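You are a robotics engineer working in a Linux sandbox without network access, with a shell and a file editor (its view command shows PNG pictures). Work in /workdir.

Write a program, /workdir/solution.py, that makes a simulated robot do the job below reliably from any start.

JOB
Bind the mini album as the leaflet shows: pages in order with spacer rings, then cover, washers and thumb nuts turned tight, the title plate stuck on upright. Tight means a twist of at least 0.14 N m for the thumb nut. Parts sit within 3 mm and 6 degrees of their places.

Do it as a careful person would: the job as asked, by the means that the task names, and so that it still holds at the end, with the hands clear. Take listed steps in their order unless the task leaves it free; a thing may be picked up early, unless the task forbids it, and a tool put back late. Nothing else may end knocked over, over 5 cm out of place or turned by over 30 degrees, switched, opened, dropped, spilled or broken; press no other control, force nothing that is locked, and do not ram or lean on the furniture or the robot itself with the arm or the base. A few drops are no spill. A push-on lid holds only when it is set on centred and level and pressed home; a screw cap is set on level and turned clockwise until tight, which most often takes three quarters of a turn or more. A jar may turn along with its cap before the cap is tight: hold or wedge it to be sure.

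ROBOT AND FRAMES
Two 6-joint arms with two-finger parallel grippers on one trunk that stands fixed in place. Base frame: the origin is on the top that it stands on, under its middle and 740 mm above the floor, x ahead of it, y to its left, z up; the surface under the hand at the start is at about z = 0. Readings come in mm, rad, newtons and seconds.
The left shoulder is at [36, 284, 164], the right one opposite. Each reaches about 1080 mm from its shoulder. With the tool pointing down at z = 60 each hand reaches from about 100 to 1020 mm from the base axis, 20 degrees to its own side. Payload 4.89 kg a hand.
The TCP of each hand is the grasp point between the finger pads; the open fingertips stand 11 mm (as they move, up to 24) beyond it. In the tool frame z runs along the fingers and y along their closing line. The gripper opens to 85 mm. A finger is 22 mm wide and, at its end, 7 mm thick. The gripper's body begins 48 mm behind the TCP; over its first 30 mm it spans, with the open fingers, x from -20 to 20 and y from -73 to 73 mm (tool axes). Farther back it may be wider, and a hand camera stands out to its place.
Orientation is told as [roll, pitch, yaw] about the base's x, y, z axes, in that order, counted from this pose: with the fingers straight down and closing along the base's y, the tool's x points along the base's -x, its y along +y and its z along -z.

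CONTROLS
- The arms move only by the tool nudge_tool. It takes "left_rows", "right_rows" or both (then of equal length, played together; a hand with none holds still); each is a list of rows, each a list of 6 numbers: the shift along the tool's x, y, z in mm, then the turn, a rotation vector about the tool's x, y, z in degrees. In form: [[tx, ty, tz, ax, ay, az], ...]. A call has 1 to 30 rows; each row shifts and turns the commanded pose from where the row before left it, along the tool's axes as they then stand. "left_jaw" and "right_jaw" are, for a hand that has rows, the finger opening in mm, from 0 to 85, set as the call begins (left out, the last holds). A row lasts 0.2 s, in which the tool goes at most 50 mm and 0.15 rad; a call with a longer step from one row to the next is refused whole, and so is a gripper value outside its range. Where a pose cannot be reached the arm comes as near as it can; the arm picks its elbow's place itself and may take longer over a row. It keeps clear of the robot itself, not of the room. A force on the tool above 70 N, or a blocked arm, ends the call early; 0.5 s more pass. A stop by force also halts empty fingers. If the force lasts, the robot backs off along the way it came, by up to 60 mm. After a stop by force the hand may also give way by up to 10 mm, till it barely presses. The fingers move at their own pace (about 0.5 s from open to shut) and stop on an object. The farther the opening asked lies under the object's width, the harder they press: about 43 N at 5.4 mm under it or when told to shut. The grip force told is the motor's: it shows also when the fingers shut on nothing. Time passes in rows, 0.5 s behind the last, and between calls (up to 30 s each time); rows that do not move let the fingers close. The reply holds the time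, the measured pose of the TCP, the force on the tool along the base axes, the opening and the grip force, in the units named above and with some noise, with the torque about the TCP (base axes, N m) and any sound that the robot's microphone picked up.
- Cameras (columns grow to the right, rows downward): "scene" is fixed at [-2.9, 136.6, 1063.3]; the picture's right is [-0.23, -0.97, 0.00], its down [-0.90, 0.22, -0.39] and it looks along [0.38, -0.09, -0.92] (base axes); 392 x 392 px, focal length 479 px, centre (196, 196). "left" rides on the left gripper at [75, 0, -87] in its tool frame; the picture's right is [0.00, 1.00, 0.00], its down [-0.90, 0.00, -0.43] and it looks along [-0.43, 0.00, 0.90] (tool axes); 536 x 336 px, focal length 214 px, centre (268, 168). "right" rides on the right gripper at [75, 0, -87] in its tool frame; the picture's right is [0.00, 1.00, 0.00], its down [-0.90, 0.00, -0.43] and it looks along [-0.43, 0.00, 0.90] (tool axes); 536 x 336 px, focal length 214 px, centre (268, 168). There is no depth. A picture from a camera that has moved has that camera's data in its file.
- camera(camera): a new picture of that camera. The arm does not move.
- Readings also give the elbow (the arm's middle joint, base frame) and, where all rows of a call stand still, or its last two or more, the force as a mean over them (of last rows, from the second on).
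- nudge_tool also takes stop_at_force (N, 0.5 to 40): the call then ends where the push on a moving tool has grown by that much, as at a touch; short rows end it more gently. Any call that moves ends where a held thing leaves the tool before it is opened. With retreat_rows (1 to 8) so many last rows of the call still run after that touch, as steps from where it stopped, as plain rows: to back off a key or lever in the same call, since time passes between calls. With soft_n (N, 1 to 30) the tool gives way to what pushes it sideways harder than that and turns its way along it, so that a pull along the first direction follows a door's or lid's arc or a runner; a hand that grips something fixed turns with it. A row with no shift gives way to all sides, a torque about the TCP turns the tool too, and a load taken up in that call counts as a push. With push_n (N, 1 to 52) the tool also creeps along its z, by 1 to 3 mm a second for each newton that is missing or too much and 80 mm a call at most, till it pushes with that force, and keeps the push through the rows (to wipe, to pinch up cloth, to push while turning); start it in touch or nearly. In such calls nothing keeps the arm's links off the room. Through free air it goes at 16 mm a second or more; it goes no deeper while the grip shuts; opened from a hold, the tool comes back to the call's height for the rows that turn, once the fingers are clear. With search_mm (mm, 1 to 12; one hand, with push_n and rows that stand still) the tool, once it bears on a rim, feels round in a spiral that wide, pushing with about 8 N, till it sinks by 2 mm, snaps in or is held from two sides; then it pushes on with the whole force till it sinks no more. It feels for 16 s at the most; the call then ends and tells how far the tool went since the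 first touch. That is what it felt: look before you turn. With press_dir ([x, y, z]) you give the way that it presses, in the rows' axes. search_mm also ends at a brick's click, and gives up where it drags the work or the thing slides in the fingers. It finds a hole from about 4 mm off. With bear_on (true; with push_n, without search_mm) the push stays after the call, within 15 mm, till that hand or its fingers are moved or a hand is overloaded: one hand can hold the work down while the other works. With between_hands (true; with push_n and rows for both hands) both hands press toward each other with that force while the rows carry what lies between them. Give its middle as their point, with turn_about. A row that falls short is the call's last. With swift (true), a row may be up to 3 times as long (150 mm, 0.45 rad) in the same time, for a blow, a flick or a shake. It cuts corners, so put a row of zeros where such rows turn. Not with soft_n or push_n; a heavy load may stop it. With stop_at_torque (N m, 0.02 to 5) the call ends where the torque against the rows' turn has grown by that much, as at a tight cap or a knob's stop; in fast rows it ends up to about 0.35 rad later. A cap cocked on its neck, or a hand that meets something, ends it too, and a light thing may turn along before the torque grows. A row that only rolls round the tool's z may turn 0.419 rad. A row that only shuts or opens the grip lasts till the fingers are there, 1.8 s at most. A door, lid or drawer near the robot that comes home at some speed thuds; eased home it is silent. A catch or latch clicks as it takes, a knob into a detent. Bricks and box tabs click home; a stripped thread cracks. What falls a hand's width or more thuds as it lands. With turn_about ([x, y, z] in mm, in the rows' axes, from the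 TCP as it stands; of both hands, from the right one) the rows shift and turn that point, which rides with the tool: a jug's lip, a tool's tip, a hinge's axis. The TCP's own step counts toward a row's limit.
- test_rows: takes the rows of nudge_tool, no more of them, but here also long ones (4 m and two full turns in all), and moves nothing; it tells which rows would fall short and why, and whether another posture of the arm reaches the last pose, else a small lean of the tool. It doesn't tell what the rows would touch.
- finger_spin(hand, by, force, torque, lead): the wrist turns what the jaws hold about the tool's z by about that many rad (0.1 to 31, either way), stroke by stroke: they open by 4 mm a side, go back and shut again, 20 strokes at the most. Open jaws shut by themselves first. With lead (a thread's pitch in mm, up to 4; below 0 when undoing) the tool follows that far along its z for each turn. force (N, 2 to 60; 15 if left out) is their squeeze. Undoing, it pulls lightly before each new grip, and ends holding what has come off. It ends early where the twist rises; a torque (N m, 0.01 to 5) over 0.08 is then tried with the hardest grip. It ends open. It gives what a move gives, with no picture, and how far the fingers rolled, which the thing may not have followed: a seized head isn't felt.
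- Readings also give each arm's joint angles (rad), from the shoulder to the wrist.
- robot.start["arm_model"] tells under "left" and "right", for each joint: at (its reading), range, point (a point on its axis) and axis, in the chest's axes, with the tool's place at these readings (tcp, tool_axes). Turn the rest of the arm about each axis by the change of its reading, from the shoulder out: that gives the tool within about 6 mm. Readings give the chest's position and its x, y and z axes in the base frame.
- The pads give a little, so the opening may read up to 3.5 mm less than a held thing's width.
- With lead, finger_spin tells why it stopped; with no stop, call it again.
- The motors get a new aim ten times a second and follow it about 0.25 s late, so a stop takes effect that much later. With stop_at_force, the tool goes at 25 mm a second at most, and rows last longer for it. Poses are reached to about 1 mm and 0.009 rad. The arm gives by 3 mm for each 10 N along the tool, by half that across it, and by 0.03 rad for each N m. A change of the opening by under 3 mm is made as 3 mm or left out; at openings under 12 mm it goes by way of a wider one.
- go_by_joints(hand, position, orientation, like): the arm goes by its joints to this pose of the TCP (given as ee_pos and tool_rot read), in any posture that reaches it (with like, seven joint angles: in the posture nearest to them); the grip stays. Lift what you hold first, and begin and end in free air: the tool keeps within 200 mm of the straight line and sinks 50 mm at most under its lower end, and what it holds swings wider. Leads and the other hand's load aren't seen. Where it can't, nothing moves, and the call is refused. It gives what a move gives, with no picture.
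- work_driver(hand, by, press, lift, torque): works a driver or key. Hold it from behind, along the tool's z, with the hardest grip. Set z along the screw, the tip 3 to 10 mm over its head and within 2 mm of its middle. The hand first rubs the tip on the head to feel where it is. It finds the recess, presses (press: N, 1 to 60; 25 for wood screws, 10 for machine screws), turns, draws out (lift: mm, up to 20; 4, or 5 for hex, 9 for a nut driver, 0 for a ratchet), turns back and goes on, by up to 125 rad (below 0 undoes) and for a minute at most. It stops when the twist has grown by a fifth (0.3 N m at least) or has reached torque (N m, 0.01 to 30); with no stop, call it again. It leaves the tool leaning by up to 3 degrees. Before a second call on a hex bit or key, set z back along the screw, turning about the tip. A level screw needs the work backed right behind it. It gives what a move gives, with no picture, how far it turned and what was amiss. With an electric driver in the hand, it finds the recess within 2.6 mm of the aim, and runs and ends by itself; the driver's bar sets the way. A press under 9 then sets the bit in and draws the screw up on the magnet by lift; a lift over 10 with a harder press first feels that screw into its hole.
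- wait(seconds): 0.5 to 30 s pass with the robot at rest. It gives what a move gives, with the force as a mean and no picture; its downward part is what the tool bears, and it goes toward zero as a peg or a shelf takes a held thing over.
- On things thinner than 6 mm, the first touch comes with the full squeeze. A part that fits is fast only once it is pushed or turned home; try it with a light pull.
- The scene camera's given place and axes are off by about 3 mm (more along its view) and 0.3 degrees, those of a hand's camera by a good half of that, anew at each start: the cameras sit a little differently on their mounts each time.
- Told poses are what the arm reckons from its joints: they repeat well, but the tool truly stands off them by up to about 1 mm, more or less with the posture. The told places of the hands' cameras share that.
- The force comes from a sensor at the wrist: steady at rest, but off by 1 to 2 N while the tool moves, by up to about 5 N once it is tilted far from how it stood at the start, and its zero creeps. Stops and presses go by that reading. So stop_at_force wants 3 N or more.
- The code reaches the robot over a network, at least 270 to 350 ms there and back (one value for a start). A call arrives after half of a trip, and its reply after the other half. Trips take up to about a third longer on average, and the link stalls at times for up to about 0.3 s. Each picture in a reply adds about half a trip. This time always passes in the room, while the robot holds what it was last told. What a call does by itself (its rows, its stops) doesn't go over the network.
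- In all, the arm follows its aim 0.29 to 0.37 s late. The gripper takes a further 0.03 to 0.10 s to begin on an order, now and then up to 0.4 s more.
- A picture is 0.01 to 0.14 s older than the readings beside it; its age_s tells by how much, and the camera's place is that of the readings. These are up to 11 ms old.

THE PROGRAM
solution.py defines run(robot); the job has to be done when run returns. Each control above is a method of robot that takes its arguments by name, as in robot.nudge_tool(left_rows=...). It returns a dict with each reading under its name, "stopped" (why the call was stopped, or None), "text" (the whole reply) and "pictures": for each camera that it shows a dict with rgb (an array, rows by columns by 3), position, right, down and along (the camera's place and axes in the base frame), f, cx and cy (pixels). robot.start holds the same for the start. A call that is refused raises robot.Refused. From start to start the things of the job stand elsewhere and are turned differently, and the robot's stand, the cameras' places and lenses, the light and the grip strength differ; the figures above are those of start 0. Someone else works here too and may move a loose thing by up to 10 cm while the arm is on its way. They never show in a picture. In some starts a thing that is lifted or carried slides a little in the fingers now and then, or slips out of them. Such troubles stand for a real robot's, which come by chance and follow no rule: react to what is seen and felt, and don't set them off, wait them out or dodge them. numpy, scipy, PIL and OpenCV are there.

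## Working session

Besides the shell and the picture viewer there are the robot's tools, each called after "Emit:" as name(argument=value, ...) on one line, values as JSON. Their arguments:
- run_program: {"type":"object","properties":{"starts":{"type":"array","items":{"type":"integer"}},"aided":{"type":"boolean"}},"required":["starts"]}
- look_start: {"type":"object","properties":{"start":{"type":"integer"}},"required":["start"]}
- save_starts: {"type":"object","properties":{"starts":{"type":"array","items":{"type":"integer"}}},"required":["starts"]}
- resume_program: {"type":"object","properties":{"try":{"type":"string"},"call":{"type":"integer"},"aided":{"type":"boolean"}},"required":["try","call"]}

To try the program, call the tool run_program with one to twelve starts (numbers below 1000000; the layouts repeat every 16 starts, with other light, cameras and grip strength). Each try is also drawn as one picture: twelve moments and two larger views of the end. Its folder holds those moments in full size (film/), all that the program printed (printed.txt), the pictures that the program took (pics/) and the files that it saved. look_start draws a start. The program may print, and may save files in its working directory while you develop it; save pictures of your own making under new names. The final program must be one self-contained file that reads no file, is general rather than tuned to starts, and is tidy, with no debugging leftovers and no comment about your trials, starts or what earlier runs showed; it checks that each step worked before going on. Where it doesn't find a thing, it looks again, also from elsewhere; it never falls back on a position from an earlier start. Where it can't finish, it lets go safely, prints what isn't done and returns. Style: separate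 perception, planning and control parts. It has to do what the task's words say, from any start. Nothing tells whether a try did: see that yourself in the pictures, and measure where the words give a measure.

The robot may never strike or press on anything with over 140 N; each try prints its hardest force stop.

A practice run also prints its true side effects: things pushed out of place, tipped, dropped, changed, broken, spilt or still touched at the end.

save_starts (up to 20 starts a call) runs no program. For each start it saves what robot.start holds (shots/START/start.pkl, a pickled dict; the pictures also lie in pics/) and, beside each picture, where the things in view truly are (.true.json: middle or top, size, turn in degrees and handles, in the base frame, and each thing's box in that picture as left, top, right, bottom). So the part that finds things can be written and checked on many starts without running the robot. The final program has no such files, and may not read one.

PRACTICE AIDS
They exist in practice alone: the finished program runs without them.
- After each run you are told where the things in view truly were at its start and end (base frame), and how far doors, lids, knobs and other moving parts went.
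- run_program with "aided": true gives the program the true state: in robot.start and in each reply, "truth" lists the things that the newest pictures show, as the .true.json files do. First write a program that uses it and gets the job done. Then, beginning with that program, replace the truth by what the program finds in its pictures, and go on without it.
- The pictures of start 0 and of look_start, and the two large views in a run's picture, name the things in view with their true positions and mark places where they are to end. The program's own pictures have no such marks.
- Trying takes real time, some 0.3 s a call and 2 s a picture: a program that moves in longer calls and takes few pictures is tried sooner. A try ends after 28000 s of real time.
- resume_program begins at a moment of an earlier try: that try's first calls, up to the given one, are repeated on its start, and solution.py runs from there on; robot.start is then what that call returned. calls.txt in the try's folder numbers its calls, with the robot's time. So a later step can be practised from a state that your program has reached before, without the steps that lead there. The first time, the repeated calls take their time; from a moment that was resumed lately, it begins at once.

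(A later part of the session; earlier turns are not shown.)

```bash
cd /workdir && ls && wc -l src/*.py && cat src/a_head.py src/b_kit.py
```

```text
build.sh
dev
pics
runs
shots
solution.py
src
src_039
start0
view
  129 src/a_head.py
  145 src/b_kit.py
  481 src/c_perception.py
  281 src/d_planning.py
  238 src/e_control.py
  360 src/f_job.py
 1634 total
"""Bind the mini album: pages and spacer rings, cover, washers, thumb nuts, title plate.

Lengths are in mm and angles in degrees unless a name says otherwise.  A part's frame has its
origin in the middle of its underside, z up and x toward the bound edge.
"""
import functools
import itertools
import math
import operator
from dataclasses import dataclass, field

import cv2
import numpy as np
from scipy.optimize import least_squares
from scipy.spatial.transform import Rotation

first = operator.itemgetter(0)


# ======================================================================================
# Geometry
# ======================================================================================

class Pose:
    """A rigid placement: position p and rotation matrix R."""

    def __init__(self, p=(0, 0, 0), R=None):
        self.p = np.array(p, float)
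        self.R = np.eye(3) if R is None else R

    def __matmul__(self, other):
        return Pose(self.p + self.R @ other.p, self.R @ other.R)

    def __add__(self, shift):
        return Pose(self.p + shift, self.R)

    def __call__(self, points):
        return np.asarray(points, float) @ self.R.T + self.p

    def inv(self):
        return Pose(-self.R.T @ self.p, self.R.T)

    def at_height(self, z):
        return Pose((self.p[0], self.p[1], z), self.R)

    @property
    def yaw(self):
        """Heading of the y axis, which is the closing line for a tool."""
        return math.degrees(math.atan2(-self.R[0, 1], self.R[1, 1]))

    @property
    def tilt(self):
        return math.degrees(math.acos(np.clip(self.R[2, 2], -1, 1)))


def turn(axis, degrees):
    return Rotation.from_euler(axis, degrees, degrees=True).as_matrix()


def spin(vector):
    return Rotation.from_rotvec(vector).as_matrix()


def spin_vector(R):
    return Rotation.from_matrix(R).as_rotvec()


def flat(p, yaw=0.0):
    """Pose of a thing that lies level."""
    return Pose(p, turn("z", yaw))


def wrap(degrees, period=360.0):
    return (degrees + period / 2) % period - period / 2


def unit(vectors):
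    return vectors / (np.linalg.norm(vectors, axis=-1, keepdims=True) + 1e-12)


def apart(a, b):
    """Distance between two points as seen from above."""
    return math.hypot(a[0] - b[0], a[1] - b[1])


# ======================================================================================
# The arm and the hand
# ======================================================================================

FINGERS_DOWN = np.diag([-1.0, 1.0, -1.0])
CAMERA_ON_TOOL = Pose((75, 0, -87), turn("y", -25.5) @ turn("z", 90))
PALM_ROW = 296                                  # the palm fills the picture below this row
CLEAR_GAZE = np.array([-0.14, 0.0, 0.99])       # middle of the view that the fingers leave free
ARM_BASE = np.array([60.0, 420.0, 164.0])       # of the left arm; the right one is its mirror image
UPPER_ARM, FOREARM, HAND_LENGTH = 425.0, 392.0, 242.0


def tool(p, yaw=0.0, lean=0.0, roll=0.0):
    """Tool pose with the fingers down; a positive lean swings the tips away from the camera."""
    return Pose(p, turn("z", yaw) @ turn("y", -lean) @ turn("x", roll) @ FINGERS_DOWN)


def arm_joints(side, pose):
    """Middles of both halves of an arm's elbow and of its three wrist joints for a tool pose."""
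    mirror = np.array([1, 1 if side == "left" else -1, 1])
    hand = pose((0, 0, -HAND_LENGTH)) * mirror - ARM_BASE
    heading = math.atan2(hand[1], hand[0]) + math.asin(min(1.0, 134 / math.hypot(*hand[:2])))
    outward, aside, up = turn("z", math.degrees(heading)).T
    link = np.cross(pose.R[:, 2] * mirror, aside)
    knuckle = hand - 100 * link / np.linalg.norm(link)
    wrist = knuckle + 127 * aside
    span = math.hypot(wrist @ outward, wrist @ up)
    bend = math.acos(np.clip((UPPER_ARM ** 2 + span ** 2 - FOREARM ** 2) / (2 * UPPER_ARM * span), -1, 1))
    rise = math.atan2(wrist @ up, wrist @ outward) + bend
    elbow = UPPER_ARM * (math.cos(rise) * outward + math.sin(rise) * up)
    return (np.array([elbow - 138 * aside, elbow, wrist, knuckle, hand]) + ARM_BASE) * mirror


def tip_length(jaw):
    """How far the fingertips stand beyond the TCP at an opening."""
    return float(np.interp(jaw, [0, 16, 24, 40, 57, 70, 85], [24.1, 24.5, 24.1, 22.6, 19.8, 16.3, 11]))


def finger_sections(jaw):
    """Cross sections of one finger from tip to palm: (z, half width in x, inner y, outer y)."""
    tip, face = tip_length(jaw), jaw / 2
    return [(tip, 11, face, face + 7.5), (tip - 16, 11, face, face + 8), (tip - 20, 11, face, face + 15),
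            (tip - 38, 12, face, face + 25), (tip - 48, 19, face * 0.9, face + 33),
            (-80, 20, 8, max(face + 33, 68))]


# ======================================================================================
# The kit: shapes of the parts, and the order that the leaflet shows
# ======================================================================================

BRIGHT, DARK, EITHER = 1, -1, 0     # how the inside of an edge compares with its outside
EDGE = np.dtype([("point", float, 3), ("normal", float, 3), ("tangent", float, 3),
                 ("contrast", float), ("wall", float), ("group", "U8")])


def level_edges(group, points, normals, z, contrast, wall=0):
    """Samples of level edges, with outward normals and the height of the wall below them."""
    return np.array([((x, y, z), (nx, ny, 0), (-ny, nx, 0), contrast, wall, group)
                     for (x, y), (nx, ny) in zip(points, normals)], EDGE)


def circle(group, radius, z, contrast, count, middle=(0, 0)):
    angles = (np.arange(count) + 0.5) * 2 * np.pi / count
    normals = np.column_stack([np.cos(angles), np.sin(angles)])
    return level_edges(group, np.add(middle, radius * normals), normals, z, contrast)


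def rectangle(group, x0, x1, half_y, z, contrast, wall=0, corner=4, pitch=2.0, near_side=True):
    xs = np.linspace(x0 + corner, x1 - corner, int((x1 - x0) / pitch))
    ys = np.linspace(corner - half_y, half_y - corner, int(half_y / pitch))
    samples = [((x, s * half_y), (0, s)) for x in xs for s in (-1, 1)] + [((x1, y), (1, 0)) for y in ys]
    if near_side:
        samples += [((x0, y), (-1, 0)) for y in ys]
    return level_edges(group, *zip(*samples), z, contrast, wall)


@dataclass(eq=False)
class Kind:
    """A kind of part: how it looks, how it is taken and where it sits in the album."""
    name: str
    size: tuple                 # extent along x, along y, height
    edges: list
    colour: str = ""
    count: int = 1
    is_round: bool = False
    waviness: float = 0.0       # how far its edges may seem to stray from the samples
    grip_x: float = 0.0         # where the fingers take it, and how wide it is there
    grip_width: float = 0.0
    grip_tips: float = 0.0      # height of the fingertips over its underside
    squeezes: tuple = (20,)     # how far under its width the jaw is set, stage by stage till it holds firmly
    seat_x: float = 0.0         # its origin's distance ahead of the posts when it is bound
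    rise: float = 0.0           # how much it adds to the stack
    boxes: tuple = ()           # its bulk where that isn't its full size: (x of the middle, extent along x, y, z)
    collar: float = 0.0         # height of a narrower foot

    def tilt(self, pose):
        """How far it is from lying the right way up; a disc without a collar may lie on either face."""
        return min(pose.tilt, 180 - pose.tilt) if self.is_round and not self.collar else pose.tilt

    def edges_seen_from(self, eye):
        """Edge samples for an eye given in the part's frame."""
        edges = np.concatenate(self.edges)
        edges["point"][:, 2] -= edges["wall"] * (((eye - edges["point"]) * edges["normal"]).sum(1) > 0)
        return edges


class Cylinder(Kind):
    """A ring or a nut, which may lie on either face, lean, or stand on its rim."""

    def edges_seen_from(self, eye):
        edges, height = np.concatenate(self.edges), self.size[2]
        toward = unit(eye - (0, 0, height / 2))
        rim = edges[edges["group"] == "rim"]
        if abs(toward[2]) < 0.3:
            edges = rim[abs(rim["normal"] @ toward) > 0.5]
        if abs(toward[2]) < 0.8:
            foot = rim[rim["normal"] @ toward > 0.3]
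            foot["point"][:, 2] = self.collar
            side = unit(np.cross((0, 0, 1), toward))
            flanks = np.array([(s * side * self.size[0] / 2 + (0, 0, z), s * side, (0, 0, 1), EITHER, 0, "rim")
                               for s in (-1, 1) for z in np.linspace(self.collar, height, 6)[1:-1]], EDGE)
            edges = np.concatenate([edges, foot[::2], flanks])
        if toward[2] < 0:
            edges["point"][:, 2] = height + self.collar * (edges["group"] == "rim") - edges["point"][:, 2]
        return edges


POST_Y = 42.0
HOLE_RADIUS = 2.65


def page(colour):
    edges = [rectangle("photo", -17.0, 5.0, 41.6, 11, BRIGHT, corner=2),
             rectangle("outline", -22, 27.1, 60, 3, EITHER, wall=3, pitch=2.5, near_side=False),
             *(circle("hole", HOLE_RADIUS, 3, DARK, 12, (19, y)) for y in (-POST_Y, POST_Y))]
    return Kind(colour + " page", (56, 120, 11), edges, colour, boxes=((0, 56, 120, 3), (-6, 24, 86, 11)),
                grip_x=-6.0, grip_width=24, grip_tips=4.8, seat_x=-19.0, rise=2.9)


def disc(shape, name, width, height, rim, **more):
    edges = [circle("rim", rim, height, EITHER, 32), circle("hole", HOLE_RADIUS, height, DARK, 12)]
    return shape(name, (width, width, height), edges, is_round=True, grip_width=width, rise=height, **more)


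PAGES = [page(colour) for colour in ("orange", "green", "yellow", "purple")]
RING = disc(Cylinder, "spacer ring", 16, 8, 8.05, count=8, grip_tips=2.0)
NUT = disc(Cylinder, "thumb nut", 20, 12, 10.25, count=2, grip_tips=3.0, colour="yellow orange", collar=3.0)
WASHER = disc(Kind, "washer", 24, 3, 11.8, count=2, grip_tips=-2.0, colour="orange", waviness=0.7)
FRAME_X = -8.5
COVER = Kind("cover", (57, 124, 3.5),
             [rectangle("outline", -28.5, 28.5, 62, 3.5, DARK, wall=3.5, pitch=2.5),
              *(rectangle("frame", FRAME_X - 10.2 - d, FRAME_X + 10.2 + d, 26.1 + d, 3.5, contrast)
                for d, contrast in ((0.8, BRIGHT), (-0.8, DARK)))],
             "dark", waviness=0.4, grip_width=57, grip_tips=-3, squeezes=(4, 7, 10), seat_x=-19.5, rise=3.5)
PLATE = Kind("title plate", (22, 54, 6), [rectangle("label", -9.6, 9.6, 25.5, 6, BRIGHT, pitch=1.5)],
             "cream", waviness=0.3, grip_width=22, grip_tips=1.5, squeezes=(0.8,), seat_x=COVER.seat_x + FRAME_X, rise=6)
BACK = Kind("back cover", (57, 124, 3.7), [rectangle("outline", -28.5, 28.5, 62, 3.7, DARK, wall=2, pitch=1.5)],
            "dark", seat_x=-19.5, rise=3.7)
BOARD = Kind("board", (330, 660, 8), [rectangle("outline", -165, 165, 330, 8, DARK, wall=6, corner=15, pitch=8)])
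LOOSE_KINDS = PAGES + [COVER, PLATE, WASHER, NUT, RING]

BACK_ON_BOARD = Pose((15.5, 0, 8))
JIG_TOP = 20.0                      # of the stops that keep the back cover in its place
PEDESTAL = 8.0                      # height of the blocks that the flat parts are laid out on
LEAFLET_FOOT, LEAFLET_HALF_WIDTH = 165.0, 210.0     # in the board's frame
LEAFLET_RUN, LEAFLET_HEIGHT = 138.0, 265.0
WALL_X, WALL_Y = 375.0, -645.0      # the pinboard on the back wall, and the side wall
SHAFT_TOP, STUD_TOP = 63.0, 72.0    # heights over the table of a post's shoulder and of its threaded end
THREAD_START = 67.2                 # height at which a nut that is set on comes to rest in the thread


@dataclass(eq=False)
class Step:
    """A part, and its seat in the album's frame, whose origin is on the table midway between the posts."""
    kind: Kind
    seat: Pose

    def __str__(self):
        side = {1: " on the left post", -1: " on the right post", 0: ""}[int(np.sign(self.seat.p[1]))]
        return f"{self.kind.name}{side} at {self.seat.p[2]:.0f} mm"


def leaflet_steps():
    """The back cover, which is there already, and all that goes on it, in the leaflet's order."""
    steps, level = [], BOARD.size[2]
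    for kind in (BACK, *(layer for sheet in PAGES for layer in (sheet, RING)), COVER, WASHER, NUT):
        steps += [Step(kind, Pose((kind.seat_x, y, level))) for y in ((POST_Y, -POST_Y) if kind.is_round else (0,))]
        level += kind.rise
    return steps + [Step(PLATE, Pose((PLATE.seat_x, 0, level - NUT.rise - WASHER.rise)))]
```

```bash
cd /workdir && cat src/c_perception.py
```

```text
# ======================================================================================
# Perception: views and the camera's mount
# ======================================================================================

COLOURS = {"wood": (0.25, 0.40), "orange": (0.72, 0.94), "green": (-0.14, 0.85), "yellow": (0.21, 0.99),
           "purple": (0.44, -0.52), "dark": (0.18, 0.04), "cream": (0.11, 0.25)}     # log(R/G), log(G/B)


@dataclass
class Calibration:
    """How a hand camera's told pose relates to the arm's readings and to where it truly sits."""
    shift: np.ndarray = field(default_factory=lambda: np.zeros(3))
    mount: Pose = field(default_factory=Pose)
    done: bool = False


class View:
    """One picture of a hand camera, with the geometry to measure in it."""

    def __init__(self, picture, tcp, jaw, calibration):
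        self.rgb = np.ascontiguousarray(picture["rgb"], np.uint8)
        self.tone = self.rgb.astype(np.float32)
        self.f = picture["f"]
        self.centre = np.array([picture["cx"], picture["cy"]]) - 0.5
        self.told = Pose(picture["position"], np.column_stack([picture[k] for k in ("right", "down", "along")]))
        self.tcp, self.jaw, self.calibration = np.array(tcp, float), jaw, calibration

    @property
    def camera(self):
        return self.told @ self.calibration.mount + self.calibration.shift

    @property
    def tool(self):
        return self.told @ CAMERA_ON_TOOL.inv() + self.calibration.shift

    def project(self, points):
        local = self.camera.inv()(points)
        return self.centre + self.f * local[..., :2] / np.maximum(local[..., 2:], 1e-3)

    def rays(self, pixels):
        """Unit directions through pixels, in the camera's own axes."""
        return unit(np.column_stack([(pixels - self.centre) / self.f, np.ones(len(pixels))]))

    def free(self):
        """Mask of the pixels that the hand itself doesn't cover."""
        mask = np.full(self.rgb.shape[:2], 255, np.uint8)
        for side in (-1, 1):
            rims = [[(x, side * y, z) for x in (-half, half) for y in (inner, outer)]
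                    for z, half, inner, outer in finger_sections(self.jaw)]
            for a, b in zip(rims, rims[1:]):
                corners = np.clip(self.project(self.tool(a + b)), -4000, 4000)
                cv2.fillConvexPoly(mask, cv2.convexHull(np.int32(corners.round())), 0)
        mask[PALM_ROW:] = 0
        return cv2.erode(mask, np.ones((3, 3), np.uint8), borderValue=0)

    def shows(self, point):
        column, row = self.project(point).round().astype(int)
        return 0 <= row < self.free.shape[0] and 0 <= column < self.free.shape[1] and self.free[row, column] > 0

    def on_plane(self, pixels, z):
        """Where the rays through pixels meet a level plane."""
        camera = self.camera
        rays = self.rays(np.asarray(pixels, float)) @ camera.R.T
        return camera.p + rays * ((z - camera.p[2]) / np.minimum(rays[:, 2], -1e-3))[:, None]

    def colours(self):
        """Number of the nearest entry of COLOURS for each pixel."""
        red, green, blue = np.moveaxis(np.log(cv2.GaussianBlur(self.tone, None, 0.8) + 12), 2, 0)
        gaps = np.array([(red - green - a) ** 2 + (green - blue - b) ** 2 for a, b in COLOURS.values()])
        is_dim = green < np.median(green[self.free > 0]) - 0.1
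        gaps[list(COLOURS).index("dark")] += ~is_dim
        gaps[list(COLOURS).index("cream")] += is_dim
        return gaps.argmin(0)

    def sample(self, image, pixels, how=cv2.INTER_LINEAR):
        return cv2.remap(image, np.float32(pixels), None, how)


def match_views(views):
    """Feature matches between all pairs of views, as (view numbers, rays) for either end."""
    sift = cv2.SIFT_create(contrastThreshold=0.015, enable_precise_upscale=True)
    found = []
    for view in views:
        grey = cv2.cvtColor(view.rgb, cv2.COLOR_RGB2GRAY)
        grey = np.uint8(np.clip(grey * (120.0 / max(np.median(grey), 20)), 0, 255))
        keys, looks = sift.detectAndCompute(grey, cv2.erode(view.free, np.ones((11, 11), np.uint8)))
        found.append((view.rays(np.array([k.pt for k in keys]).reshape(-1, 2)), looks))
    matches = []
    for i, j in itertools.combinations(range(len(views)), 2):
        (rays_i, looks_i), (rays_j, looks_j) = found[i], found[j]
        if min(len(rays_i), len(rays_j)) > 5:
            matches += [(i, j, *rays_i[a.queryIdx], *rays_j[a.trainIdx])
                        for a, b in cv2.BFMatcher().knnMatch(looks_i, looks_j, k=2) if a.distance < 0.7 * b.distance]
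    matches = np.array(matches).reshape(-1, 8)
    return (matches[:, 0].astype(int), matches[:, 2:5]), (matches[:, 1].astype(int), matches[:, 5:8])


def crossing(o1, d1, o2, d2):
    """For pairs of rays: their gap, the sine of their angle, and how far along each they pass one another."""
    normal = np.cross(d1, d2)
    sine = np.linalg.norm(normal, axis=1) + 1e-9
    range1, range2 = [(np.cross(o2 - o1, d) * normal).sum(1) / sine ** 2 for d in (d2, d1)]
    return ((o2 - o1) * normal).sum(1) / sine, sine, range1, range2


def calibrate(views):
    """Find the camera's mount that makes matched rays meet; tells whether that worked."""
    ends = match_views(views)
    places, axes = np.array([v.told.p for v in views]), np.array([v.told.R for v in views])

    def misses(x, keep):
        (o1, d1), (o2, d2) = [(places[n[keep]] + axes[n[keep]] @ x[:3],
                               np.einsum("nij,nj->ni", axes[n[keep]], rays[keep] @ spin(x[3:]).T)) for n, rays in ends]
        gap, sine, range1, range2 = crossing(o1, d1, o2, d2)
        pixels = gap / (np.hypot(range1, range2) + 1) * views[0].f
        return pixels, sine, np.minimum(range1, range2), o1[:, 2] + d1[:, 2] * range1

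    x = np.zeros(6)
    for limit in (5.0, 1.0):
        pixels, sine, distance, height = misses(x, slice(None))
        keep = (abs(pixels) < limit) & (sine > 0.15) & (distance > 80) & (height > -15) & (height < 280)
        if keep.sum() < 150:
            return False
        x = least_squares(lambda y: np.r_[misses(y, keep)[0], y[:3] / 12, y[3:] / 0.02], x,
                          loss="cauchy", f_scale=limit / 5, x_scale=[1, 1, 1, 0.004, 0.004, 0.004]).x
    calibration = views[0].calibration
    calibration.shift = calibration.shift + np.mean([v.tcp - v.tool.p for v in views], axis=0)
    calibration.mount, calibration.done = Pose(x[:3], spin(x[3:])), True
    return True


# ======================================================================================
# Perception: fitting a part's edges to pictures
# ======================================================================================

FAINT_EDGE = 0.025      # relative change per pixel below which an edge counts as grain


@dataclass(eq=False)
class Sighting:
    """A part's measured pose, and the share of each edge group that the pictures bear out."""
    kind: Kind
    pose: Pose
    shares: dict = field(default_factory=dict)
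    seen: float = 0.0           # how much of the part lay in view, summed over the pictures

    @property
    def middle(self):
        return self.pose((0, 0, self.kind.size[2] / 2))

    @property
    def is_level(self):
        return self.pose.tilt < 1

    @property
    def heights(self):
        """Heights of its lowest and its highest point."""
        reach = abs(self.pose.R[2]) * self.kind.size / 2
        reach = reach[2] + (math.hypot(*reach[:2]) if self.kind.is_round else reach[:2].sum())
        return self.middle[2] - reach, self.middle[2] + reach

    @property
    def score(self):
        return float(np.mean(list(self.shares.values()))) if self.shares else 0.0


def measure_edges(view, kind, pose, span, skip):
    """Search across each of a part's edge samples for the picture's edge.

    Returns for the samples in view: their groups, the offsets (px), the edge strengths and how
    each offset changes with a small shift and turn of the part in its own axes.
    """
    placed = view.camera.inv() @ pose
    edges = kind.edges_seen_from(placed.inv().p)
    local = placed(edges["point"])
    depth = np.maximum(local[:, 2:], 1.0)
    pixels = view.centre + view.f * local[:, :2] / depth
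    slopes = view.f / depth[:, None] * (placed.R.T[None, :, :2] - placed.R[2][None, :, None] * (local / depth)[:, None, :2])
    along = unit(np.einsum("ni,nij->nj", edges["tangent"], slopes))
    across = along[:, ::-1] * [1, -1]
    across *= np.sign(np.einsum("ni,nij,nj->n", edges["normal"], slopes, across))[:, None]

    steps = np.arange(-math.ceil(2 * span) - 2, math.ceil(2 * span) + 3) / 2
    line = pixels[:, None] + steps[:, None] * across[:, None]
    free = view.sample(view.free, line, cv2.INTER_NEAREST) > 0
    inside = free[:, abs(steps) <= 1.5].all(1) & (edges["group"] != skip)
    left, middle, right = (view.sample(view.tone, line + s * along[:, None], cv2.INTER_CUBIC) for s in (-0.8, 0, 0.8))
    profile = (left + middle + right) / 3
    fall = profile[:, :-2] - profile[:, 2:]
    change, sideways = np.linalg.norm(fall, axis=2), np.linalg.norm(left - right, axis=2)[:, 1:-1] / 1.6
    strength = change / (np.linalg.norm(profile.mean(1), axis=1)[:, None] + 30)
    strength *= (edges["contrast"][:, None] * fall.sum(2) >= 0) & free[:, 1:-1]

    before, here, after = strength[:, :-2], strength[:, 1:-1], strength[:, 2:]
    merit = here * (here >= before) * (here > after) / (1 + (steps[2:-2] / span) ** 2)
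    pick = np.arange(len(edges)), merit.argmax(1)
    bend = np.maximum(2 * here[pick] - before[pick] - after[pick], 1e-6)
    offsets = steps[2:-2][pick[1]] + np.clip((after[pick] - before[pick]) / bend, -1, 1) / 4
    is_edge = (merit[pick] > 0) & (sideways < 0.7 * change)[:, 1:-1][pick]
    pull = np.einsum("nij,nj->ni", slopes, across)
    jacobian = np.hstack([pull, np.cross(edges["point"], pull)])
    return edges["group"][inside], offsets[inside], (here[pick] * is_edge)[inside], jacobian[inside]


def fit(kind, guess, views, slack, spans=(4, 3, 2, 2), skip=""):
    """Refine a part's pose; slack says how far it may be off along and about its own axes."""
    stiffness = 1 / np.maximum(np.r_[slack[:3], np.radians(slack[3:])], 1e-5) ** 2
    pose = guess
    if not views:
        return Sighting(kind, guess)
    for span in (*spans, 2.5):
        groups, offsets, strengths, jacobian = map(
            np.concatenate, zip(*[measure_edges(view, kind, pose, span, skip) for view in views]))
        if len(groups) < 8:
            return Sighting(kind, guess)
        moved = guess.inv() @ pose
        moved = np.r_[moved.p, spin_vector(moved.R)]
        trust = np.clip(strengths / (3 * FAINT_EDGE), 0, 1) ** 2
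        step = np.zeros(6)
        for scale in (span, span / 2, span / 3, span / 4):
            weights = trust / (1 + ((offsets - jacobian @ step) / scale) ** 2) ** 2
            step = np.linalg.solve((jacobian.T * weights) @ jacobian + np.diag(stiffness),
                                   (jacobian.T * weights) @ offsets - stiffness * moved)
        pose = pose @ Pose(step[:3], spin(step[3:]))
    tolerance = 0.8 + kind.waviness * np.linalg.norm(jacobian[:, :3], axis=1)
    agrees = (abs(offsets - jacobian @ step) < tolerance) & (strengths > FAINT_EDGE)
    shares = {str(g): float(agrees[groups == g].mean()) for g in set(groups) if (groups == g).sum() >= 6}
    return Sighting(kind, pose, shares, len(groups) / sum(map(len, kind.edges)))


# ======================================================================================
# Perception: finding things
# ======================================================================================

def is_coloured(view, names):
    return np.float32(np.isin(view.colours, [list(COLOURS).index(name) for name in names.split()]) & (view.free > 0))


def colour_blobs(view, kind, top, leeway=0.0):
    """Places and headings of patches that have a kind's colour and about its size at a height."""
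    mask = np.uint8(is_coloured(view, kind.colour))
    if kind in (PLATE, NUT):
        mask = cv2.morphologyEx(mask, cv2.MORPH_CLOSE, np.ones((3, 3), np.uint8))
    for contour in cv2.findContours(mask, cv2.RETR_LIST, cv2.CHAIN_APPROX_SIMPLE)[0]:
        if cv2.contourArea(cv2.convexHull(contour)) < 30:
            continue
        (x, y), (a, b), angle = cv2.minAreaRect(np.float32(view.on_plane(contour[:, 0], top)[:, :2]))
        if abs(min(a, b) / kind.size[0] - 0.97) < 0.33 + leeway and abs(max(a, b) / kind.size[1] - 0.97) < 0.23 + leeway:
            yield np.array([x, y, top]), 0.0 if kind.is_round else wrap(angle + (90 if a > b else 0), 180)


def plan_view(view, image, middle, half, z, how=cv2.INTER_LINEAR):
    """An image of a view, redrawn as a level square seen from above: x by columns, y by rows, 1 mm each."""
    camera = view.camera.inv()
    lens = np.array([[view.f, 0, view.centre[0]], [0, view.f, view.centre[1]], [0, 0, 1]])
    warp = lens @ np.column_stack([camera.R[:, 0], camera.R[:, 1], camera((middle[0] - half, middle[1] - half, z))])
    return cv2.warpPerspective(image, warp, (2 * half, 2 * half), flags=how | cv2.WARP_INVERSE_MAP)


def peaks(response, floor, view, middle, half, z):
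    """Places of a plan's local maxima that the view doesn't see at too flat an angle."""
    rows, columns = np.nonzero((response > floor) & (response == cv2.dilate(response, np.ones((11, 11), np.uint8))))
    points = np.column_stack([middle[0] - half + columns, middle[1] - half + rows, np.full(len(rows), z)])
    return points[np.linalg.norm((points - view.camera.p)[:, :2], axis=1) < 1.6 * (view.camera.p[2] - z)]


def dark_holes(view, middle, half, z):
    """Places where a small dark spot lies in a wood or brass coloured face."""
    light = np.log(np.maximum(plan_view(view, view.tone[..., :2].mean(2), middle, half, z, cv2.INTER_CUBIC), 0) + 12)
    light = cv2.GaussianBlur(light, None, 0.9)
    face = plan_view(view, is_coloured(view, "wood yellow cream"), middle, half, z)
    around = [np.roll(light, (round(5.2 * math.sin(a)), round(5.2 * math.cos(a))), (0, 1))
              for a in np.arange(8) * np.pi / 4]
    return peaks((np.min(around, axis=0) - light) * (cv2.blur(face, (13, 13)) > 0.7), 0.09, view, middle, half, z)


def best_views(views, point, count=5):
    """The views that show a point from nearest by."""
    return sorted((v for v in views if v.shows(point)), key=lambda v: np.linalg.norm(v.camera.p - point))[:count]


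def find_board(views):
    """The board's pose, found from the back cover that is fixed on it; None if it isn't seen."""
    guesses = [flat(p - (0, 0, BACK.size[2]), yaw) @ BACK_ON_BOARD.inv()
               for view in views for p, yaw in colour_blobs(view, BACK, BOARD.size[2] + BACK.size[2])]
    fits = [fit(BOARD, guess, views, (10, 10, 0, 0, 0, 3), spans=(9, 6, 4, 2)) for guess in guesses]
    best = max(fits, key=lambda s: s.score * min(s.seen, 0.4), default=None)
    return best.pose if best and best.score > 0.6 and best.seen > 0.25 else None


def refine_board(board, views):
    """The board's heading from its long edges, and its place from the crisper outline of the back cover."""
    board = fit(BOARD, board, views, (10, 10, 0, 0, 0, 3)).pose
    back = fit(BACK, board @ BACK_ON_BOARD, best_views(views, board.p, 8), (3, 3, 0, 0, 0, 0))
    return back.pose @ BACK_ON_BOARD.inv()


def surface_height(board, point):
    """Height of the board or of the table under a point."""
    x, y, _ = board.inv()(point)
    return board.p[2] + BOARD.size[2] * (abs(x) < BOARD.size[0] / 2 and abs(y) < BOARD.size[1] / 2)


def behind_leaflet(board, view, point):
    """Whether the leaflet, with its drawings of the parts, is what a view shows at a point."""
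    eye, far = board.inv()([view.camera.p, point])
    ahead = [(p[0] - LEAFLET_FOOT) * LEAFLET_HEIGHT - p[2] * LEAFLET_RUN for p in (eye, far)]
    if ahead[0] >= 0 or ahead[1] <= 0:
        return False
    return abs((eye + (far - eye) * ahead[0] / (ahead[0] - ahead[1]))[1]) < LEAFLET_HALF_WIDTH + 3


def plate_bands(plate, views):
    """Mean light along a plate's length in bands that lie 0.5 mm apart, from 16 mm below its middle to 16 above."""
    grid = np.stack(np.meshgrid(np.arange(-16, 16.1, 0.5), np.arange(-21, 21.1, 0.5), [PLATE.size[2]], indexing="ij"), -1)
    return sum(view.sample(view.tone, view.project(plate(grid[:, :, 0]))).mean((1, 2)) for view in views)


def is_upright(plate, views):
    """Whether the title reads upright in the plate's frame: its tall letters leave the top band lighter."""
    light = plate_bands(plate, views)
    return light[35:40].mean() > light[25:30].mean()


def fills_frame(plate, views):
    """Whether a light label lies in the frame on the dark cover, whose edges alone look much the same."""
    light = plate_bands(plate, views)
    return light[18:47].mean() > 1.4 * light[:4].mean()


def turned_upright(part, views):
    """A part's sighting with a plate's ends told apart by its title."""
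    if part.kind is PLATE and not is_upright(part.pose, views):
        part.pose = part.pose @ flat((0, 0, 0), 180)
    return part


def headings(kind, yaw):
    """The headings to try for a part whose long edges run along a direction."""
    return [yaw] if kind.is_round or kind is PLATE else [yaw, yaw + 180]


def best_of(sightings):
    return max(sightings, key=operator.attrgetter("score"))


def fit_flat_part(kind, yaw, place, floor, views):
    """Best fit of a part that lies on the floor or on a pedestal, either way round."""
    slack = (6, 6, 4, 0, 0, 0 if kind.is_round else 8)
    return turned_upright(best_of(fit(kind, flat((*place[:2], floor + lift), heading), views, slack, spans=(6, 4, 3, 2))
                                  for lift in (PEDESTAL, 0) for heading in headings(kind, yaw)), views)


def fit_lying_disc(place, floor, views):
    """Best fit of a ring or a nut that lies on its face with its hole at a place."""
    return best_of(fit(kind, flat((*place[:2], floor)), views, (3, 3, 3, 0, 0, 0)) for kind in (RING, NUT))


def fit_stray(kind, yaw, place, views):
    """Best fit of a part that may lean any way, with its middle, or a ring's hole, near a place."""
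    tilts = {RING: (45, 90), NUT: (45, 90, 135, 180)}.get(kind, (18,))
    leans = [np.eye(3)] + [turn("z", toward) @ turn("y", tilt) @ turn("z", -toward)
                           for tilt in tilts for toward in range(0, 360, 40 if tilt == 90 else 60)]
    swivel = 8 * (not kind.is_round)
    origin = Pose((0, 0, -{RING: 8, NUT: 7, PLATE: 6}.get(kind, 3)))
    fits = [fit(kind, Pose(place, lean @ turn("z", heading)) @ origin, views, (5, 5, 5, 25, 25, swivel), spans=(5, 3))
            for lean in leans for heading in headings(kind, yaw)]
    best = best_of(fit(kind, s.pose, views, (3, 3, 3, 15, 15, swivel)) for s in sorted(fits, key=lambda s: -s.score)[:4])
    if kind.tilt(best.pose) < (10 if kind.is_round else 2.5):
        level = flat(best.middle - (0, 0, kind.size[2] / 2), best.pose.yaw)
        best = fit(kind, level, views, (3, 3, 3, 0, 0, swivel))
    elif kind.tilt(best.pose) < best.pose.tilt:
        best.pose = best.pose @ Pose((0, 0, kind.size[2]), turn("x", 180))
    return turned_upright(best, views)


def fit_again(part, views, spans=(4, 3, 2, 2)):
    """A part's pose measured anew near where it was seen."""
    lean = 10 * (not part.is_level)
    return fit(part.kind, part.pose, views, (4, 4, 1 + lean / 5, lean, lean, 4 * (not part.kind.is_round)), spans)


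def fit_in_hand(kind, hold, view):
    """Where a held part sits in the tool's frame, given about where it should."""
    part = fit(kind, view.tool @ hold, [view], (2, 2, 0, 0, 0, 0 if kind.is_round else 0.5), spans=(5, 3, 2, 2))
    part.pose = view.tool.inv() @ part.pose
    return part


def covers(sighting, point, margin=2.0):
    """Whether a point lies over a part's footprint."""
    x, y, _ = flat(sighting.middle, sighting.pose.yaw).inv()(point)
    size = sighting.kind.size
    if sighting.kind.is_round:
        return math.hypot(x, y) < size[0] / 2 + margin
    return abs(x) < size[0] / 2 + margin and abs(y) < size[1] / 2 + margin


def is_sure(sighting, least=0.6):
    return sighting.score > least and sighting.seen > 0.6 and min(sighting.shares.values()) > least - 0.2


def clusters(points, reach=5.0):
    """Middles and sizes of the groups that points form, the largest first."""
    groups = []
    for near in sorted(np.linalg.norm(points[:, None] - points, axis=2) < reach, key=lambda row: -row.sum()):
        middle = points[near].mean(0)
        if all(np.linalg.norm(middle - other) > reach for other, _ in groups):
            groups.append((middle, near.sum()))
    return groups


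class Search:
    """A search for loose parts in some views of a square around a point, apart from the known things."""

    def __init__(self, views, board, middle, half, known):
        self.views, self.board, self.middle, self.half = views, board, middle, half
        self.known, self.found = list(known), []
        self.top = board.p[2] + BOARD.size[2]

    def witnesses(self, point):
        return best_views([v for v in self.views if not behind_leaflet(self.board, v, point)], point)

    def is_new(self, point, may_lie_on_top=False):
        return max(abs(point[:2] - self.middle[:2])) < self.half and not any(
            covers(s, point) and not (may_lie_on_top and point[2] > s.middle[2] - s.kind.size[2] / 2 + s.kind.rise + 1)
            for s in self.known + self.found)

    def accept(self, sightings, least, may_lie_on_top=False):
        for sighting in sorted(sightings, key=lambda s: -s.score):
            if is_sure(sighting, least) and self.is_new(sighting.middle, may_lie_on_top):
                self.found.append(sighting)

    def fits(self, fit_part, places):
        return [fit_part(p, surface_height(self.board, p), self.witnesses(p))
                for p in places if self.is_new(p) and self.witnesses(p)]

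    def marks(self, kind, z, leeway=0.0):
        """Eyes, spots on a level plane and headings of what looks like a kind's colour, or a ring's hole."""
        for view in self.views:
            spots = (colour_blobs(view, kind, z, leeway) if kind.colour else
                     [(spot, 0.0) for spot in dark_holes(view, self.middle, self.half + 20, z)])
            yield from ((view.camera.p, spot, yaw) for spot, yaw in spots
                        if not behind_leaflet(self.board, view, spot - (0, 0, z)))

    def find_flat_parts(self, kind):
        for _, spot, yaw in self.marks(kind, self.top + PEDESTAL / 2 + kind.rise):
            self.accept(self.fits(functools.partial(fit_flat_part, kind, yaw), [spot]), 0.55)

    def find_lying_discs(self):
        holes = [eye + (spot - eye) * (surface_height(self.board, spot) + 9 - eye[2]) / (spot - eye)[2]
                 for eye, spot, _ in self.marks(RING, self.top + 5) if self.is_new(spot)]
        places = [place for place, votes in clusters(np.reshape(holes, (-1, 3)))[:80] if len(self.witnesses(place)) <= 3 * votes]
        self.accept(self.fits(fit_lying_disc, places), 0.6)

    def find_strays(self, kind):
        """Parts that lean, stand on their rim or lie on other things, from where the rays to their marks meet."""
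        marks = list(self.marks(kind, self.top + 20, leeway=0.35))
        eyes, spots = np.reshape([mark[:2] for mark in marks], (-1, 2, 3)).transpose(1, 0, 2)
        rays, (i, j) = unit(spots - eyes), np.triu_indices(len(marks), 1)
        gap, sine, along, _ = crossing(eyes[i], rays[i], eyes[j], rays[j])
        points, reach = eyes[i] + rays[i] * along[:, None], 5.0 if kind.is_round else 12.0
        points = points[(abs(gap) < 0.4 * reach) & (sine > 0.15) & (points[:, 2] > 0) & (points[:, 2] < STUD_TOP + 25)]
        places = [p for p, _ in clusters(points, reach) if self.is_new(p, True) and len(self.witnesses(p)) > 1]
        fits = [fit_stray(kind, min(marks, key=lambda m: apart(m[1], p))[2], p, self.witnesses(p)) for p in places[:10]]
        self.accept([s for s in fits if s.heights[0] > surface_height(self.board, s.middle) - 6], 0.6, True)

    def run(self, kinds, strays):
        """The parts of some kinds that lie as they were laid out, or else the strays."""
        for kind in kinds:
            if strays:
                self.find_strays(kind)
            elif not isinstance(kind, Cylinder):
                self.find_flat_parts(kind)
        if not strays and (RING in kinds or NUT in kinds):
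            self.find_lying_discs()
        return self.found
```

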